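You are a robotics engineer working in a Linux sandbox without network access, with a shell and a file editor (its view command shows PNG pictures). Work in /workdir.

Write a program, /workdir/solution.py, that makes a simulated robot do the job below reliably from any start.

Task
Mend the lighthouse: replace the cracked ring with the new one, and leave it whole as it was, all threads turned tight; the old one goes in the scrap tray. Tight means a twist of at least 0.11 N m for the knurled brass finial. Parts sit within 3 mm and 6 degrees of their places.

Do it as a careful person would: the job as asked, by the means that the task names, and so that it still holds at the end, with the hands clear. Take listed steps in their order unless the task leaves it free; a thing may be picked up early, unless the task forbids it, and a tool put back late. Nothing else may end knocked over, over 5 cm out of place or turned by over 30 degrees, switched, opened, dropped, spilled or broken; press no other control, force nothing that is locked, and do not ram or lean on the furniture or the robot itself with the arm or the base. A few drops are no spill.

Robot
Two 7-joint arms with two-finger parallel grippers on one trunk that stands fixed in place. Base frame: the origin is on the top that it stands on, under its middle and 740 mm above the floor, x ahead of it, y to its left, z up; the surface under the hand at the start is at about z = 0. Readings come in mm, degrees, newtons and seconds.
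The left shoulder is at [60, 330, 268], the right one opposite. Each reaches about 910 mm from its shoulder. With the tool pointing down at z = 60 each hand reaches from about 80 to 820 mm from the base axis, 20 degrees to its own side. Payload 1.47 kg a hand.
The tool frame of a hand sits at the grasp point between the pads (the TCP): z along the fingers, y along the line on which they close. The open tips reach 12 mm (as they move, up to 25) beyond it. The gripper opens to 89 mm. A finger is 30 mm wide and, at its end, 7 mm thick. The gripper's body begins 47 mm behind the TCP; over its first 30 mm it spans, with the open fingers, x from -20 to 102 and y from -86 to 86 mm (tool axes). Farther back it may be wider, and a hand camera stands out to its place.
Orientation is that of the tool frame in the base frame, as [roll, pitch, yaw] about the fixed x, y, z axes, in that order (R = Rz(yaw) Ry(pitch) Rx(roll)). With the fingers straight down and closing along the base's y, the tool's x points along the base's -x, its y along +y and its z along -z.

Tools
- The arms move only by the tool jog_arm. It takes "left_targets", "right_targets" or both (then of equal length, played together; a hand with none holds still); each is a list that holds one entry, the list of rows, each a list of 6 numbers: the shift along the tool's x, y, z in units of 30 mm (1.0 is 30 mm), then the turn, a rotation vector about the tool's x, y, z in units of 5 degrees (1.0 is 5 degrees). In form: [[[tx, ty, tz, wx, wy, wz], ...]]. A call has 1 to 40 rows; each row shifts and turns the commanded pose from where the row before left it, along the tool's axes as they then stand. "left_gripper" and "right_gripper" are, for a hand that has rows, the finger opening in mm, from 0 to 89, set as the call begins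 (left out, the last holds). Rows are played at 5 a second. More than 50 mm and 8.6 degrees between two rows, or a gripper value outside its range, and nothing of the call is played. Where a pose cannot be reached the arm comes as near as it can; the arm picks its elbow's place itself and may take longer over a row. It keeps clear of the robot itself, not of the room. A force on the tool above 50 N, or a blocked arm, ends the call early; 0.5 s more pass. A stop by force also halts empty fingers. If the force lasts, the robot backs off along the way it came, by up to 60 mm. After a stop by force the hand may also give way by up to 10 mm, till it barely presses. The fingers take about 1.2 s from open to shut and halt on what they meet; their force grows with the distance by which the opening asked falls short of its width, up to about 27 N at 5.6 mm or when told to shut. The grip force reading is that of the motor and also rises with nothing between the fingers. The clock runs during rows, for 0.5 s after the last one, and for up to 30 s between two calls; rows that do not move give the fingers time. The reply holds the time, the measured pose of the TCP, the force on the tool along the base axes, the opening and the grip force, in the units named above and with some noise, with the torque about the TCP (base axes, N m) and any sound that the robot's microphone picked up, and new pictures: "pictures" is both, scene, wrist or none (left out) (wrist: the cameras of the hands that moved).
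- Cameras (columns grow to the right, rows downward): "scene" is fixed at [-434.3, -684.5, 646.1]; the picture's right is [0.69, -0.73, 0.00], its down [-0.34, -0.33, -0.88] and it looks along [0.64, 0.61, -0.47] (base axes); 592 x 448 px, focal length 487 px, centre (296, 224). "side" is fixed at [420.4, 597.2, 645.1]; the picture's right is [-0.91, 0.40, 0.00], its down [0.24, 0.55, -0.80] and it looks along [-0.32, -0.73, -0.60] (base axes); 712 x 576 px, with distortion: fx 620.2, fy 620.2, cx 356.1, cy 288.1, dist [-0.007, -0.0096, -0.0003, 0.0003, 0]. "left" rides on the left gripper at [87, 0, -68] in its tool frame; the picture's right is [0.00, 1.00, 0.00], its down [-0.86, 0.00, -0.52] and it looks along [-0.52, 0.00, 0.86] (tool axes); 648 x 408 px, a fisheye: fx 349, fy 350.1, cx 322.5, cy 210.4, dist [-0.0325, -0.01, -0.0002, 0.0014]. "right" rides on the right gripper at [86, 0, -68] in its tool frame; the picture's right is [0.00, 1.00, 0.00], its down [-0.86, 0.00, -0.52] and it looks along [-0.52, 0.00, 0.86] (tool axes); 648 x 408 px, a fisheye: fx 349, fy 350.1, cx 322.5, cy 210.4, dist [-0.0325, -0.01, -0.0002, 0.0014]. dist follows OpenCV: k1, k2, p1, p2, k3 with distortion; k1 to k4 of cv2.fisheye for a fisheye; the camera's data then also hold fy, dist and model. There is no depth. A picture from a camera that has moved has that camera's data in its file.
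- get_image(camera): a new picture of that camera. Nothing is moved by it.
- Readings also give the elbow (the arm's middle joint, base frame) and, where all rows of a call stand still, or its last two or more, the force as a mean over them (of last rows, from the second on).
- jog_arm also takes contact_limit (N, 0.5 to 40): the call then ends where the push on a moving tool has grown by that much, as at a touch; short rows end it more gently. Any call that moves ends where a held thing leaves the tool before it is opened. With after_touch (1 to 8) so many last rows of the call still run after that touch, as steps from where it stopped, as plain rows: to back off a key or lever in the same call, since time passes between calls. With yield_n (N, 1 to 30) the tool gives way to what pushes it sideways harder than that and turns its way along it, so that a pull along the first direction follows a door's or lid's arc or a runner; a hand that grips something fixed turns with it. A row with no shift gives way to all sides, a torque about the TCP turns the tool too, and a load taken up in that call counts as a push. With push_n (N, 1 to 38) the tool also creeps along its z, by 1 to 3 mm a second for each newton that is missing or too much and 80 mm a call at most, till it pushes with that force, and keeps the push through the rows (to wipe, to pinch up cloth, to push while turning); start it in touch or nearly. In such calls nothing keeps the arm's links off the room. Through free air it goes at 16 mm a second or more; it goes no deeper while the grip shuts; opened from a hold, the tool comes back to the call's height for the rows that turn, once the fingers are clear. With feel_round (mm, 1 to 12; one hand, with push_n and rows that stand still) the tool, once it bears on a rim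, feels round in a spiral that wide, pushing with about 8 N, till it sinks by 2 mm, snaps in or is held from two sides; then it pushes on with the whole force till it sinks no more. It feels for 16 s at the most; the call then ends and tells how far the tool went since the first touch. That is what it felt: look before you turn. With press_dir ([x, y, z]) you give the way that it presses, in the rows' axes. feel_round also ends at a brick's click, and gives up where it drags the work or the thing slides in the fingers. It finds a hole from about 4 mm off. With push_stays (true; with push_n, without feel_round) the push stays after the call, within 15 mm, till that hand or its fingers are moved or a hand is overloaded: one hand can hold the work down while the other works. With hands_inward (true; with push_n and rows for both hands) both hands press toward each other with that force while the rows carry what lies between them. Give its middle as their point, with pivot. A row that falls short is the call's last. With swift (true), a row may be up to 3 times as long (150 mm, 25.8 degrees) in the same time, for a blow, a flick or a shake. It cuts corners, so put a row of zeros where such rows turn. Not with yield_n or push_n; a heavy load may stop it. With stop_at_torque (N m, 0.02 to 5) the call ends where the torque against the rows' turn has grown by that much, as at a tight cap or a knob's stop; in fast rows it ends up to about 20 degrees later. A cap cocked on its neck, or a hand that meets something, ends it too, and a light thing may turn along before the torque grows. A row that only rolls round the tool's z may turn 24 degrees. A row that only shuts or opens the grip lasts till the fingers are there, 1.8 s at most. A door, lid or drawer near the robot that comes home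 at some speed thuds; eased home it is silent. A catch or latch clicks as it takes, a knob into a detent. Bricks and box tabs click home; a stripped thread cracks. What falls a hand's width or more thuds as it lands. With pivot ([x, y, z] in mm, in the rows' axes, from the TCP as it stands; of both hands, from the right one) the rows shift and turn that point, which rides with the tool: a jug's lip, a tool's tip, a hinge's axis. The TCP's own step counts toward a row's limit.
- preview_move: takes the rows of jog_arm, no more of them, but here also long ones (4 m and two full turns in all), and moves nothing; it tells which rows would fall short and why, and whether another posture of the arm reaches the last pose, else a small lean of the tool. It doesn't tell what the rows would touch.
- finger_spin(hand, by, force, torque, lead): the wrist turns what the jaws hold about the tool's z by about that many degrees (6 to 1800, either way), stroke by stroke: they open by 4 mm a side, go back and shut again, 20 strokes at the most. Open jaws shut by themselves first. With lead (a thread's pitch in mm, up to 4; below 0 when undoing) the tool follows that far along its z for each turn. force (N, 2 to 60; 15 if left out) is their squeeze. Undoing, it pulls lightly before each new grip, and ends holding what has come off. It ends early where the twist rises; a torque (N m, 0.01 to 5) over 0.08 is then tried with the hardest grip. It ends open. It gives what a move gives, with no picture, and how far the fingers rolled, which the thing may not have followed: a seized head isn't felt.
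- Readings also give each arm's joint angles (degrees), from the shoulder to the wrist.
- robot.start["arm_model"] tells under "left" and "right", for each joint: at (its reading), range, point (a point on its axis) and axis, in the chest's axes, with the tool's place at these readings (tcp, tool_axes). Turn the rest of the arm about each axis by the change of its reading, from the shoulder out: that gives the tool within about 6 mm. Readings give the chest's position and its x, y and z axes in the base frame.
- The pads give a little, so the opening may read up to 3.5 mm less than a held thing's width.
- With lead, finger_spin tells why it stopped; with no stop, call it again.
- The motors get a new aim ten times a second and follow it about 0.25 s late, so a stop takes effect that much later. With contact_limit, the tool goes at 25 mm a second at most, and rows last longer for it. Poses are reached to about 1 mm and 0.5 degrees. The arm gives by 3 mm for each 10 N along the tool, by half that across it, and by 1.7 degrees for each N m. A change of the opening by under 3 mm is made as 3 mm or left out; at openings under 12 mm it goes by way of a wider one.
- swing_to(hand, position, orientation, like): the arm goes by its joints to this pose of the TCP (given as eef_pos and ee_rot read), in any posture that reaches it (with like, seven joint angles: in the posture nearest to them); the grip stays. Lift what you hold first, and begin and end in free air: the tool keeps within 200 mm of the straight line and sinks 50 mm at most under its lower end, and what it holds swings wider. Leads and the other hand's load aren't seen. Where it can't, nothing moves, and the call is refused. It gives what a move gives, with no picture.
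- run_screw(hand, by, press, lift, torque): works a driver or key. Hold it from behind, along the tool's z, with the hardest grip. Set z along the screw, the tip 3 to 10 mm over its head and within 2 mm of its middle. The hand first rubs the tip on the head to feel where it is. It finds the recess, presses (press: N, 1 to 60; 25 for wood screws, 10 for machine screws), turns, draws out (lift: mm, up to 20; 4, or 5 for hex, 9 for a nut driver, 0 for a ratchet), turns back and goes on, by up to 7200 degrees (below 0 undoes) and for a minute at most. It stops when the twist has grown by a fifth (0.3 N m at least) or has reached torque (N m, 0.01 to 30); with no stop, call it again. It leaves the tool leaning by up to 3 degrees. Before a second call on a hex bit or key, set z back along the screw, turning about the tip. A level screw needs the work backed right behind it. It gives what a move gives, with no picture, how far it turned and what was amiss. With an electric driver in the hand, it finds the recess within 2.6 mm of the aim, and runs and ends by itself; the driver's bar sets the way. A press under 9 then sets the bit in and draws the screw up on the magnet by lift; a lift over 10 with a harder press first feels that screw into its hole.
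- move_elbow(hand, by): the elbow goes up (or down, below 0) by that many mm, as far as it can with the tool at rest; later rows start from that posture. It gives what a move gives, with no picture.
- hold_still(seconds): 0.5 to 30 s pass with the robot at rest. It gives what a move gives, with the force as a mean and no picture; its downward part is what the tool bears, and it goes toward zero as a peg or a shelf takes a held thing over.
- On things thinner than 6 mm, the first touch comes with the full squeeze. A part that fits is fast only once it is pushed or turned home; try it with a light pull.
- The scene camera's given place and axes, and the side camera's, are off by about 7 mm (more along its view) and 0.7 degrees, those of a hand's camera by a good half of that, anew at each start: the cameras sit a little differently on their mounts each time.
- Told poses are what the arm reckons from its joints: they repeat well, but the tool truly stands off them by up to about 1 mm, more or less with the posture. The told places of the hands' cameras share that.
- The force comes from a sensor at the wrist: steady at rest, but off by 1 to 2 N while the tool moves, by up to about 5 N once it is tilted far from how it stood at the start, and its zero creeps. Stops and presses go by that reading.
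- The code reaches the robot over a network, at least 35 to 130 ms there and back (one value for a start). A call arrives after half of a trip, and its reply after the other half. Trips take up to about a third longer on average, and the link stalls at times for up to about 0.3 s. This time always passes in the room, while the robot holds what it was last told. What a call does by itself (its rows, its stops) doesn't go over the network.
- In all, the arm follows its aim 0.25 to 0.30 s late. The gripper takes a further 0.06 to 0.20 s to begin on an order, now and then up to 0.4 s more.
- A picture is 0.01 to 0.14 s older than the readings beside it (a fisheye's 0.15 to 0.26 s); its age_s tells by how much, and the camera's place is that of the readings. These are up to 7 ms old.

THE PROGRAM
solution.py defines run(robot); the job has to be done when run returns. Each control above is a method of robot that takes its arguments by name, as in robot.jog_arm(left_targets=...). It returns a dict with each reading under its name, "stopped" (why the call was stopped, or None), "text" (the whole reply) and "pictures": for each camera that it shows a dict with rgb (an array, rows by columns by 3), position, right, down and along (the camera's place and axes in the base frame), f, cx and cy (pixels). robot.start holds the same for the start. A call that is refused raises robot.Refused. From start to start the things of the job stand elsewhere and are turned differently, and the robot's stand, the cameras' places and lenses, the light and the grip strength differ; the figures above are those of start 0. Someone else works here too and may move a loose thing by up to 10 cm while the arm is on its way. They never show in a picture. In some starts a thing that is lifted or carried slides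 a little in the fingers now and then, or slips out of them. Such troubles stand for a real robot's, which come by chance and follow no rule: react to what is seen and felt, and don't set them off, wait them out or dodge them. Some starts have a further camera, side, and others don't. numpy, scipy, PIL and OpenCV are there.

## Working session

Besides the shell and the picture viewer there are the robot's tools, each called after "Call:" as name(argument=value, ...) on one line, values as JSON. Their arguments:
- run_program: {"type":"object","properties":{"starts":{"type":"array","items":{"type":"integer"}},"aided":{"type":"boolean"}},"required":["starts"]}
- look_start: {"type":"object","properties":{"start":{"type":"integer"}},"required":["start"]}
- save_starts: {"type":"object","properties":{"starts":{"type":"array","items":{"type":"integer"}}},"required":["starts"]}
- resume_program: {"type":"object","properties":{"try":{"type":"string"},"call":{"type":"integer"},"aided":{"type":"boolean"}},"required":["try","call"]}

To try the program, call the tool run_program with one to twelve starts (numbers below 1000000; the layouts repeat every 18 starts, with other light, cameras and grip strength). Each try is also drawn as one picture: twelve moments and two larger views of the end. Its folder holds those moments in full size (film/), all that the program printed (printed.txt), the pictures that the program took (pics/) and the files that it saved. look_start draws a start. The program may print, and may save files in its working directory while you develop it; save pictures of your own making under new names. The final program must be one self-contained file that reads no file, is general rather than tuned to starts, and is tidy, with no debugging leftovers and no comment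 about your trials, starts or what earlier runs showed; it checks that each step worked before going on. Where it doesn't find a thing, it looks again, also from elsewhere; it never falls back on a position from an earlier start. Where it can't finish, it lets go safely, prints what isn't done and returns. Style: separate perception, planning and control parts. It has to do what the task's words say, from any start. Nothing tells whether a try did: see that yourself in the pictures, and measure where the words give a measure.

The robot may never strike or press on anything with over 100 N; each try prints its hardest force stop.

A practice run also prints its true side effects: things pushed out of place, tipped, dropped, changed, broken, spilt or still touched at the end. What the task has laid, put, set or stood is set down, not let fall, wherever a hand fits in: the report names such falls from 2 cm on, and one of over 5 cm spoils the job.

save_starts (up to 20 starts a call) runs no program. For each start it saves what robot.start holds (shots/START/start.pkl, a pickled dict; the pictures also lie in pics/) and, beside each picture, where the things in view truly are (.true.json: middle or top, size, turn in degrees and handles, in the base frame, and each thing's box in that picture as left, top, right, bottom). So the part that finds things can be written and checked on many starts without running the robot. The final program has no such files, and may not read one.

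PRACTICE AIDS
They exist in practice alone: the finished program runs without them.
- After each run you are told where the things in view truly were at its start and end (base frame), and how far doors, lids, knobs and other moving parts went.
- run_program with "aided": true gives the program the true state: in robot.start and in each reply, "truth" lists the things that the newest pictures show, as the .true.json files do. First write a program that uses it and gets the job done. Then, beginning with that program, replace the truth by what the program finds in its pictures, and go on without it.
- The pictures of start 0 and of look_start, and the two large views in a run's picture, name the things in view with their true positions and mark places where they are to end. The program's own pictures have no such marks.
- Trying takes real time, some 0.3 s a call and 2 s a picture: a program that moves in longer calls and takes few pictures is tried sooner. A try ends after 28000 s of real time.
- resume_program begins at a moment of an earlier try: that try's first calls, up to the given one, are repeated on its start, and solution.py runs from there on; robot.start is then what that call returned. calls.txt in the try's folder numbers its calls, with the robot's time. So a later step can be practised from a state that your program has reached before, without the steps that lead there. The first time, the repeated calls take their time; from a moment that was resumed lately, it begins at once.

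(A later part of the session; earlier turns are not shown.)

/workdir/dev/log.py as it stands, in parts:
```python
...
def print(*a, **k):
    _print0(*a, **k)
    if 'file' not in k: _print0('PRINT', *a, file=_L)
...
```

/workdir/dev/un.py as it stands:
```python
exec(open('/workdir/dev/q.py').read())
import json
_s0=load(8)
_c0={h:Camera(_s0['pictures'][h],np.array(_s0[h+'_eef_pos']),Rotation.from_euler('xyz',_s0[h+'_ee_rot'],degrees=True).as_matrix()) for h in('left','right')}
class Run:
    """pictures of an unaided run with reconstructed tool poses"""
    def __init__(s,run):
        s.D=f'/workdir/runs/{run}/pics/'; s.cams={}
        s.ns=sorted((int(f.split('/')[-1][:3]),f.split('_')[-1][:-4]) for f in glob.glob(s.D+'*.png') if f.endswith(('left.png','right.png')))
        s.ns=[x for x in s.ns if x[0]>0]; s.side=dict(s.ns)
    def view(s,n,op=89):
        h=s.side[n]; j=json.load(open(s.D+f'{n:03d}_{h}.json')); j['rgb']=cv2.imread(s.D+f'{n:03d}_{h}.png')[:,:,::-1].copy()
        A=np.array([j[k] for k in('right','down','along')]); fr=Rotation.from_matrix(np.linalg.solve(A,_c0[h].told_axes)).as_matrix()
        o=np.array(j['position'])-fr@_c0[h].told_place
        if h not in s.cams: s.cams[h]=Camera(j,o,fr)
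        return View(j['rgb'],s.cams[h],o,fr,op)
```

View /workdir/runs/074_start284/film.png

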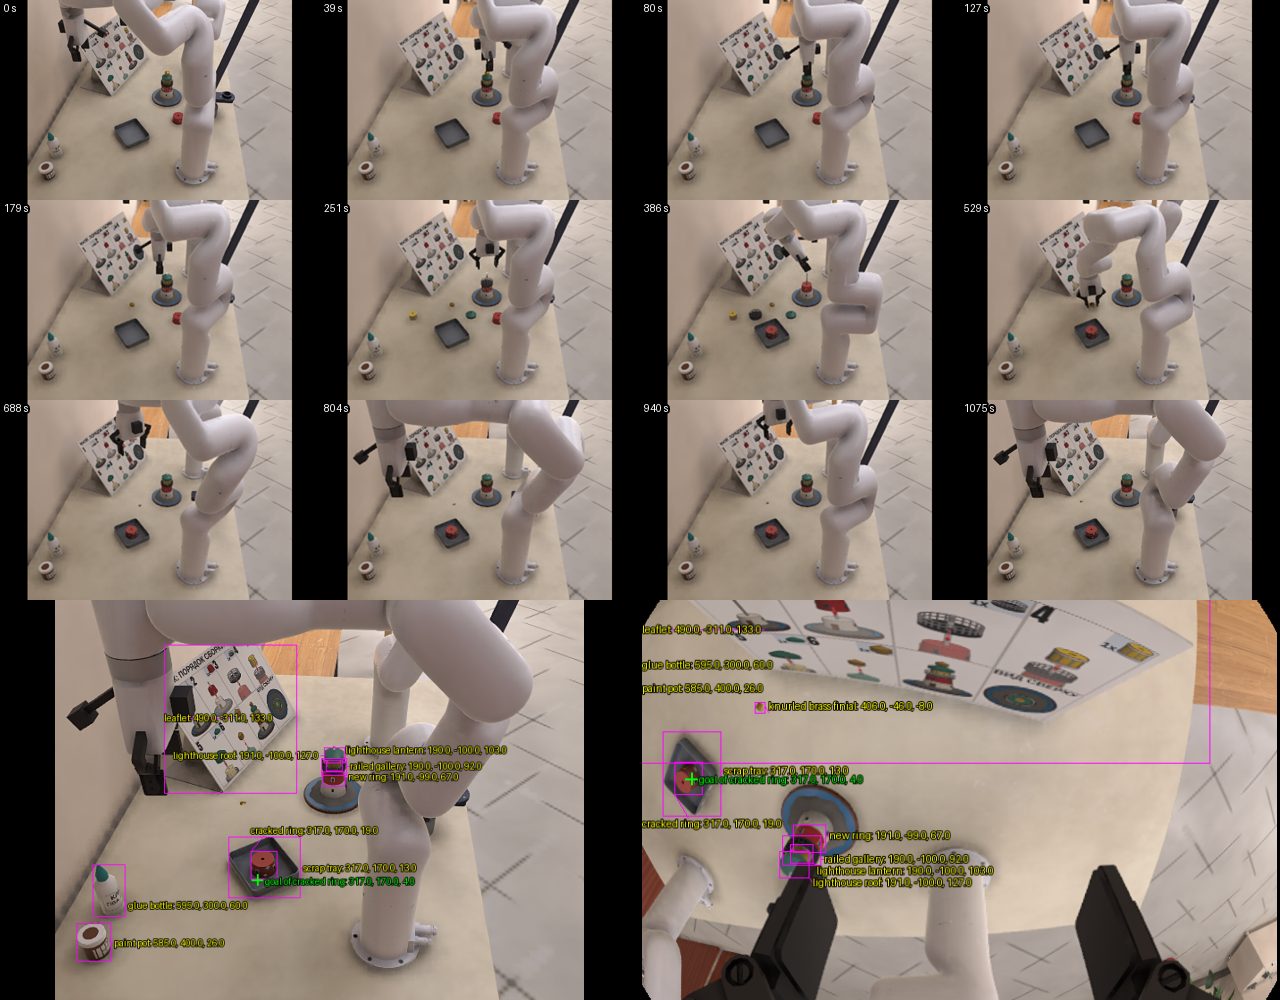

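```bash
cd /workdir && ls runs/074_start284 runs/074_start284/film; cat runs/074_start284/printed.txt | head -5; wc -l runs/074_start284/calls.txt; sed -n 1,5p runs/074_start284/calls.txt | cut -c1-250; cat dev/q66.py
```

```text
runs/074_start284:
calls.txt
film
film.png
pics
printed.txt
solution.py

runs/074_start284/film:
00_0s.png
01_39s.png
02_80s.png
03_127s.png
04_179s.png
05_251s.png
06_386s.png
07_529s.png
08_688s.png
09_804s.png
10_940s.png
11_1075s.png
Trying again: the finial has left the fingers.
Trying again: the finial is nowhere to be seen.
Trying again: the finial is nowhere to be seen.
Trying again: the finial is nowhere to be seen.
Trying again: the finial is nowhere to be seen.
793 runs/074_start284/calls.txt
1 0.1 s preview_move
2 6.1 s jog_arm
3 7.2 s move_elbow
4 7.4 s preview_move
5 13.3 s jog_arm
exec(open('/workdir/dev/un.py').read())
R=Run(sys.argv[1])
for n,h in R.ns:
    if n<int(sys.argv[2]): continue
    j=json.load(open(R.D+f'{n:03d}_{h}.json'))
    A=np.array([j[k] for k in('right','down','along')]); fr=Rotation.from_matrix(np.linalg.solve(A,_c0[h].told_axes)).as_matrix()
    o=np.array(j['position'])-fr@_c0[h].told_place
    az=azimuth(np.cross(UP,fr[:,1])); tilt=np.degrees(np.arctan2(-fr[:,2]@heading(az),-fr[2,2]))
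    print(n,h[0],j.get('time_s',j.get('t')),o.round(),f'roll {wrap(az-azimuth(o-SHOULDERS[h])):.0f} tilt {tilt:.0f}')
```

```bash
cd /workdir && awk '$2>515 && $2<575' runs/074_start284/calls.txt | cut -c1-200; python3 dev/q66.py 074_start284 0 | sed -n 40,62p; cat src/e_arm.py
```

```text
298 516.0 s jog_arm
299 517.3 s jog_arm
300 518.4 s hold_still
301 518.5 s get_image
302 519.1 s preview_move
303 519.2 s preview_move
304 521.9 s jog_arm
305 522.9 s hold_still
306 523.0 s get_image
307 528.4 s jog_arm
308 529.5 s hold_still
309 529.5 s get_image
310 530.8 s jog_arm
311 532.1 s jog_arm
312 533.5 s jog_arm
313 534.9 s jog_arm
314 536.2 s jog_arm
315 536.5 s preview_move
316 539.5 s jog_arm
317 540.6 s hold_still
318 540.6 s get_image
319 541.3 s preview_move
320 543.1 s jog_arm
321 544.1 s hold_still
322 544.2 s get_image
323 544.6 s preview_move
324 546.5 s jog_arm
325 547.5 s hold_still
326 547.6 s get_image
327 548.0 s preview_move
328 549.7 s jog_arm
329 550.7 s hold_still
330 550.8 s get_image
331 551.4 s preview_move
332 554.0 s jog_arm
333 554.9 s move_elbow
334 556.0 s hold_still
335 556.0 s get_image
336 557.1 s preview_move
337 558.9 s jog_arm
338 560.1 s move_elbow
339 560.2 s preview_move
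340 562.0 s jog_arm
341 563.1 s hold_still
342 563.1 s get_image
343 564.1 s preview_move
344 565.9 s jog_arm
345 566.0 s preview_move
346 568.4 s jog_arm
347 569.5 s hold_still
348 569.5 s get_image
349 569.9 s preview_move
350 572.3 s jog_arm
351 572.4 s preview_move
321 l None [251.  41.  23.] roll 0 tilt 0
328 l None [191. -98. 194.] roll -5 tilt -0
344 l None [191. -98. 194.] roll -6 tilt -0
349 l None [349. -19. 132.] roll -20 tilt 0
353 l None [349. -19.  26.] roll -20 tilt -0
362 l None [419. -17. 345.] roll -0 tilt -0
366 l None [314.  42. 345.] roll 1 tilt -0
370 l None [314. -79. 345.] roll -0 tilt -0
374 l None [300.   1. 345.] roll -0 tilt -0
379 l None [356. 244. 345.] roll -0 tilt -0
387 r None [ 357. -242.  344.] roll -0 tilt 0
393 l None [389. 440. 345.] roll -60 tilt -0
399 r None [ 272. -573.  344.] roll -69 tilt 0
405 l None [417. -18. 345.] roll 0 tilt -0
411 l None [315.  43. 345.] roll -1 tilt -0
415 l None [314. -78. 345.] roll 0 tilt 0
419 l None [300.  -0. 345.] roll -0 tilt 0
423 l None [357. 244. 345.] roll 0 tilt 0
429 r None [ 357. -242.  345.] roll -0 tilt -0
436 l None [299. 520. 344.] roll -0 tilt -0
444 r None [ 313. -579.  344.] roll -33 tilt 0
450 l None [419. -17. 345.] roll -0 tilt 0
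455 l None [314.  42. 344.] roll 0 tilt -0
# ======================================================================================
# Control: one arm
# ======================================================================================

STILL = [0.0] * 6
SIDE_STIFFNESS, PUSH_STIFFNESS = 6.7, 3.4     # of the arm, N per mm


class Arm:
    """Moves one arm, and keeps its readings and what it holds."""

    def __init__(self, robot, side):
        self.robot, self.side, self.shoulder = robot, side, SHOULDERS[side]
        self.reply = robot.start
        self.camera = Camera(robot.start['pictures'][side], self.origin, self.frame)
        self.chain = Chain(robot.start['arm_model'][side], np.array(robot.start['chest position']))
        self.part = self.hold = None
        self.relaying = False     # the part is to be set down and taken anew
        self.taken_at = 0.0       # the hand's azimuth when it took the part
        self.way_out = None       # the stance to back off to, while the hand is in among things
        self.has_leant = False    # one of its links has met something
        self.free_force = self._read('contact_force')

    # ---- readings

    def _read(self, name):
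        return np.array(self.reply[f'{self.side}_{name}'], float)

    @property
    def origin(self):
        return self._read('eef_pos')

    @property
    def frame(self):
        return Rotation.from_euler('xyz', self._read('ee_rot'), degrees=True).as_matrix()

    @property
    def opening(self):
        return float(self._read('opening'))

    @property
    def joints(self):
        return self._read('joint angles')

    @property
    def elbow(self):
        return self._read('elbow')

    @property
    def push(self):
        """The force on the tool, less what it read in free air."""
        return self._read('contact_force') - self.free_force

    def bearing(self, point):
        return float(azimuth(point - self.shoulder))

    @property
    def stance(self):
        frame = self.frame
        az = azimuth(np.cross(UP, frame[:, 1]))
        about = self.bearing(self.origin) + self.joints[6] * np.sign(self.shoulder[1])
        tilt = np.degrees(np.arctan2(-frame[:, 2] @ heading(az), -frame[2, 2]))
        return Stance(self.origin, about + wrap(az - about), tilt)

    def grips(self, kind, slack=4.5):
        """Whether the fingers press on such a part; slack is how much further they may have shut."""
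        return -slack < self.opening - kind.width < 6 and self._read('finger_force') > 3

    def height_for(self, z):
        """The height of the TCP at which the held part's underside is at z."""
        return z - (self.frame @ self.hold.offset)[2]

    def part_with(self, where):
        """Note where and which way round the held part leaves the hand; returns it."""
        part, self.part = self.part, None
        part.where, part.twist = where, part.twist + self.stance.az - self.taken_at
        part.shaken = part.shaken or where == 'lost'
        part.place = at(self.hold.pose(self.origin, self.frame)[0], TRAY_FLOOR if where == 'tray' else 0)
        return part

    # ---- moves

    def _turn_to(self, stance):
        return float(np.degrees(Rotation.from_matrix(self.frame.T @ stance.frame).magnitude()))

    def _rows(self, stances):
        rows, origin, frame = [], self.origin, self.frame
        for stance in stances:
            turn = Rotation.from_matrix(frame.T @ stance.frame).as_rotvec(degrees=True)
            rows.append(np.r_[(stance.point - origin) @ frame / 30, turn / 5].tolist())
            origin, frame = stance.point, stance.frame
        return rows

    def _play(self, rows, opening=None, **stops):
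        """Play rows; tells whether they were stopped."""
        if opening is not None:
            stops[f'{self.side}_gripper'] = float(np.clip(opening, 0, 89))
        self.reply = self.robot.jog_arm(**{f'{self.side}_targets': [rows]}, **stops)
        if self.part and not self.grips(self.part.kind):
            self.relaying = True
            if not self.grips(self.part.kind, self.part.kind.width / 2):
                raise Trouble(f'the {self.part_with("lost").name} has left the fingers')
        return bool(self.reply['stopped'])

    def reaches(self, stances):
        rows = self._rows(way(self.shoulder, [self.stance] + stances, 70, 20))
        reply = self.robot.preview_move(**{f'{self.side}_targets': [rows[:40]]})
        return 'fall short' not in reply['text']

    def _follow(self, stances, step, opening=None, **stops):
        """Move through stances; tells whether the tool was stopped or fell short, or the arm leant on something."""
        straighten = [self.stance] if self._turn_to(self.stance) > 2 else []
        steps = straighten + way(self.shoulder, [self.stance] + stances, step, 7.5)
        for k in range(0, len(steps), 38):
            rows = self._rows(steps[k:k + 38]) + [STILL] * 2 * (k + 38 >= len(steps))
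            stopped = self._play(rows, opening, **stops)
            leant = 'leant on' in self.reply['text']
            self.has_leant |= leant
            if stopped or leant:
                return True
        return np.linalg.norm(self.origin - stances[-1].point) > 6 or self._turn_to(stances[-1]) > 4

    def go(self, stances, opening=None):
        """Move through free air; an arm that meets something goes back a good bit of the way it came."""
        start = self.stance
        if self._follow(stances, 30 if self.part else 40, opening):
            self.wait(1.0)
            passed = [start] + way(self.shoulder, [start] + stances, 30, 7.5)
            k = int(np.argmin([np.linalg.norm(s.point - self.origin) + 4 * self._turn_to(s) for s in passed]))
            self._follow(passed[max(k - 8, 0):max(k, 1)][::-1], 30)
            raise Trouble(f'the {self.side} arm was stopped on its way')

    def feel(self, goal, step=5.0, limit=5.0):
        """Move slowly toward a stance; tells whether the tool touched something."""
        return self._follow([goal], step, contact_limit=limit)

    def trim(self, goal, within=0.7):
        """Make up for the small error with which the arm lands."""
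        for _ in range(2):
            if np.linalg.norm(self.origin - goal.point) > within:
                self.go([goal])

    def relieve(self, keep=0.5):
        """Give way to the push on the tool, but for a light press downward."""
        self.wait()
        for _ in range(2):
            push = self.push
            shift = at(push / SIDE_STIFFNESS, max(push[2] - keep, 0) / PUSH_STIFFNESS)
            if np.linalg.norm(shift) < 0.25:
                break
            self._play([np.r_[np.clip(shift, -4, 4) @ self.frame / 30, 0, 0, 0].tolist()] + [STILL] * 2)

    def slide(self, z, step, most=8.0):
        """Move straight up or down along the rod, giving way where it rubs; tells whether z was reached.

        Where the hand gets no further it tries again with more force, up to most.
        """
        limit = 3.5
        for _ in range(12):
            last = self.origin[2]
            if not self.feel(self.stance.at_height(z), step, limit):
                return True
            stuck = abs(self.origin[2] - last) < 1.0
            self.relieve()
            limit, step = limit + 2 * stuck, min(step, 2.5)
            if limit > most:
                break
        return False

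    def lift_elbow(self):
        """The elbow drifts sideways as the hand moves about; this brings it back over the arm."""
        stance, bearing = self.stance, self.bearing(self.origin)
        aside = (self.elbow - self.shoulder) @ heading(bearing + 90)
        if abs(aside) > 35 and abs(stance.tilt) < 5 and abs(stance.az - bearing) < 45:
            self.reply = self.robot.move_elbow(hand=self.side, by=300)

    def unflip(self, goal):
        """Go high up, and from there by the joints to a stance in the usual posture, if there is a way."""
        self._follow([raised(self.shoulder, self.stance, HIGH_WAY, 0, 420)], 40)
        if self.origin[2] > TALLEST:
            angles = Rotation.from_matrix(goal.frame).as_euler('xyz', degrees=True)
            with suppress(self.robot.Refused):
                self.reply = self.robot.swing_to(hand=self.side, position=goal.point.tolist(),
                                                 orientation=angles.tolist(), like=USUAL_JOINTS)
                self.lift_elbow()

    def roll(self, angle, rise=0.0, opening=None, step=20.5, **stops):
        """Set the fingers, then turn the hand about its own axis by this much azimuth while it rises."""
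        count = max(1, int(np.ceil(abs(angle) / step)))
        row = [0, 0, -rise / count / 30, 0, 0, -angle / count / 5]
        return self._play([STILL] * 2 * (opening is not None) + [row] * count + [STILL] * 2, opening, **stops)

    def set_fingers(self, opening):
        self._play([STILL] * 2, opening)

    def shut_on(self, kind):
        """Grip such a part firmly; tells whether there is one between the fingers."""
        self.set_fingers(kind.squeeze)
        if self.grips(kind) and self._read('finger_force') < 12:
            self.set_fingers(0)
            self.set_fingers(kind.squeeze)
        return self.grips(kind)

    def wait(self, seconds=0.5):
        self.reply = self.robot.hold_still(seconds=seconds)

    def look(self):
        """A picture with the arm at rest in free air."""
        self.wait()
        self.free_force = self._read('contact_force')
        rgb = self.robot.get_image(camera=self.side)['pictures'][self.side]['rgb']
        return View(np.asarray(rgb), self.camera, self.origin, self.frame, self.opening)
```

```bash
cd /workdir && for f in $(grep -l "finial has left the fingers" runs/*/printed.txt); do d=$(dirname $f); echo "$d $(grep -c 'finial has left' $f) nowhere=$(grep -c 'finial is nowhere' $f) :: $(grep -v '^calls' $f | tail -1 | cut -c1-70)"; done; ls -d runs/* | wc -l
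```

```text
runs/026_start1 1 nowhere=0 :: Not done: the finial is not on the lighthouse; the finial has not been
runs/027_start110 1 nowhere=7 :: Not done: the finial is not on the lighthouse; the finial has not been
runs/033_start144 1 nowhere=7 :: Not done: the cracked ring is not in the scrap tray; the new ring is n
runs/033_start146 1 nowhere=0 :: The lighthouse is mended.
runs/033_start148 1 nowhere=0 :: Not done: the lantern is not on the lighthouse; the roof is not on the
runs/033_start150 1 nowhere=0 :: The lighthouse is mended.
runs/034_start148 1 nowhere=0 :: The lighthouse is mended.
runs/034_start151 1 nowhere=0 :: The lighthouse is mended.
runs/034_start152 1 nowhere=7 :: Not done: the cracked ring is not in the scrap tray; the new ring is n
runs/034_start153 1 nowhere=0 :: The lighthouse is mended.
runs/034_start154 1 nowhere=0 :: The lighthouse is mended.
runs/034_start156 1 nowhere=7 :: Not done: the cracked ring is not in the scrap tray; the new ring is n
runs/035_start148 1 nowhere=0 :: The lighthouse is mended.
runs/035_start160 1 nowhere=0 :: The lighthouse is mended.
runs/035_start162 1 nowhere=0 :: The lighthouse is mended.
runs/035_start163 1 nowhere=0 :: The lighthouse is mended.
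runs/036_start166 1 nowhere=0 :: The lighthouse is mended.
runs/038_start185 1 nowhere=0 :: The lighthouse is mended.
runs/040_start185 1 nowhere=7 :: Not done: the finial is not on the lighthouse; the finial has not been
runs/044_start204 1 nowhere=0 :: The lighthouse is mended.
runs/044_start205 1 nowhere=0 :: The lighthouse is mended.
runs/044_start210 1 nowhere=0 :: The lighthouse is mended.
runs/044_start211 1 nowhere=7 :: Not done: the finial is not on the lighthouse; the finial has not been
runs/051_start189 1 nowhere=0 :: The lighthouse is mended.
runs/051_start208 2 nowhere=0 :: The lighthouse is mended.
runs/053_start218 1 nowhere=7 :: Not done: the cracked ring is not in the scrap tray; the new ring is n
runs/064_start232 1 nowhere=7 :: Not done: the cracked ring is not in the scrap tray; the new ring is n
runs/070_start252 1 nowhere=0 :: The lighthouse is mended.
runs/072_start263 1 nowhere=0 :: The lighthouse is mended.
runs/073_start264 1 nowhere=11 :: Not done: the finial is not on the lighthouse; the finial has not been
runs/074_start284 1 nowhere=11 :: Not done: the finial is not on the lighthouse; the finial has not been
287
```

View /workdir/runs/074_start281/film.png

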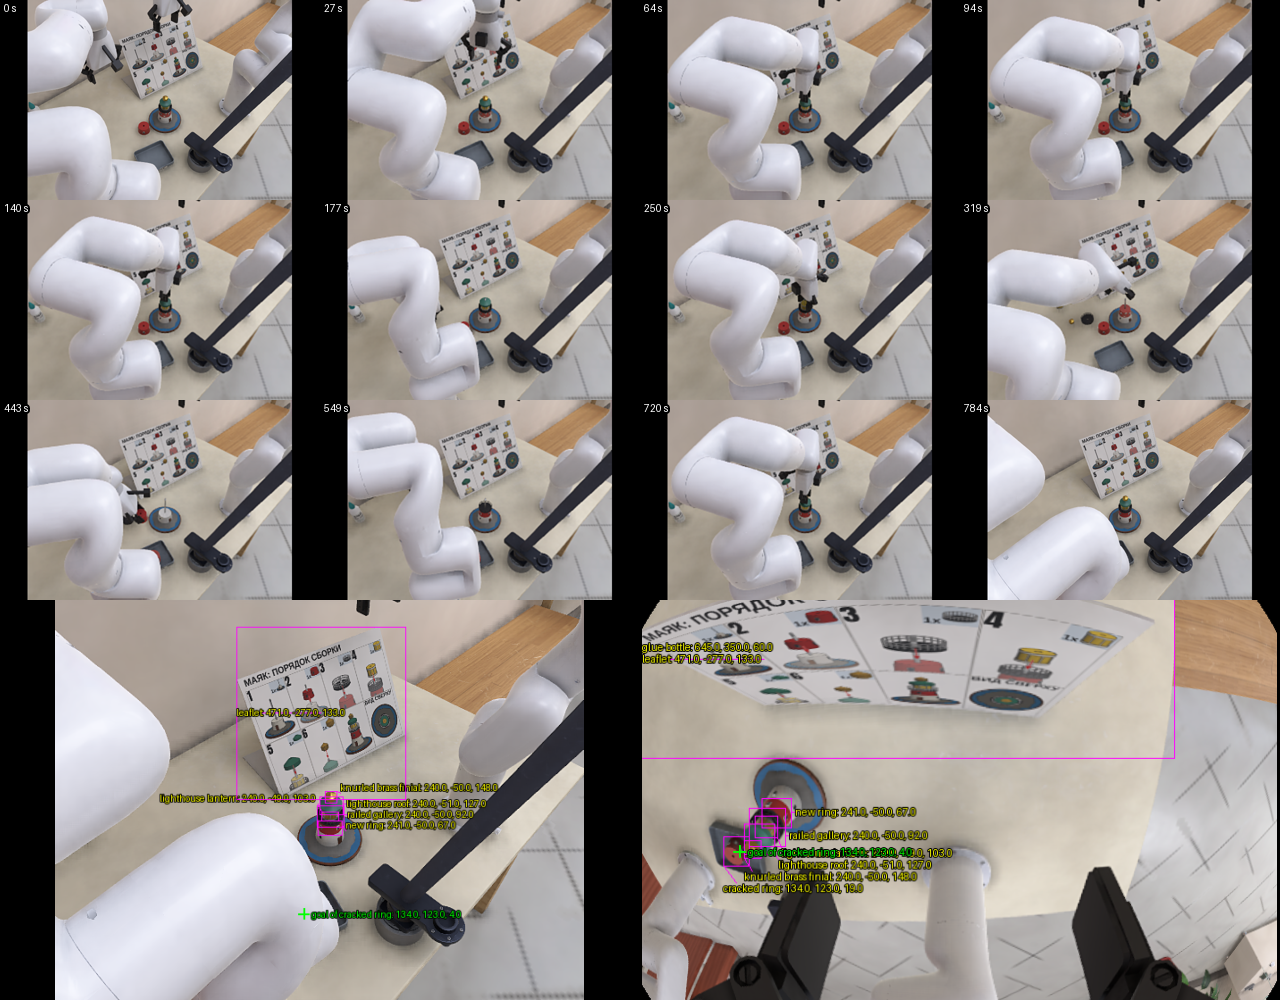

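```bash
cd /workdir && cmp solution.py dev/final_v7.py && cmp solution.py runs/074_start284/solution.py && echo same; grep -n -i "trial\|earlier run\|start [0-9]\|debug\|todo\|_log\|RESUME" solution.py; grep -n "print(" solution.py; python3 - <<'P'
import ast,re
s=open('/workdir/solution.py').read(); t=ast.parse(s)
names=[n.name for n in ast.walk(t) if isinstance(n,(ast.FunctionDef,ast.ClassDef))]
names+=[x.id for n in t.body if isinstance(n,ast.Assign) for g in n.targets for x in ast.walk(g) if isinstance(x,ast.Name)]
print('unused:',[n for n in set(names) if len(re.findall(r'\b'+n+r'\b',s))<2])
P
for n in 275 276 277 278 279 280 281 282 283 284; do echo "$n: $(grep -c 'left the fingers' runs/074_start$n/printed.txt)"; done
```

```text
same
1542:                print(f'Trying again: {trouble}.')
1756:            print(f'The windows of the {ring.name} could not be made out.')
2050:        print(f'The finial bore a twist of {twist} N m.')
2076:                print(f'The {arm.side} hand could not be brought to rest: {trouble}.')
2085:        print(f'Giving up: {trouble}.')
2088:    print('Not done: ' + '; '.join(missing) + '.' if missing else 'The lighthouse is mended.')
unused: ['run']
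275: 0
276: 0
277: 0
278: 0
279: 0
280: 0
281: 2
282: 1
283: 0
284: 1
```

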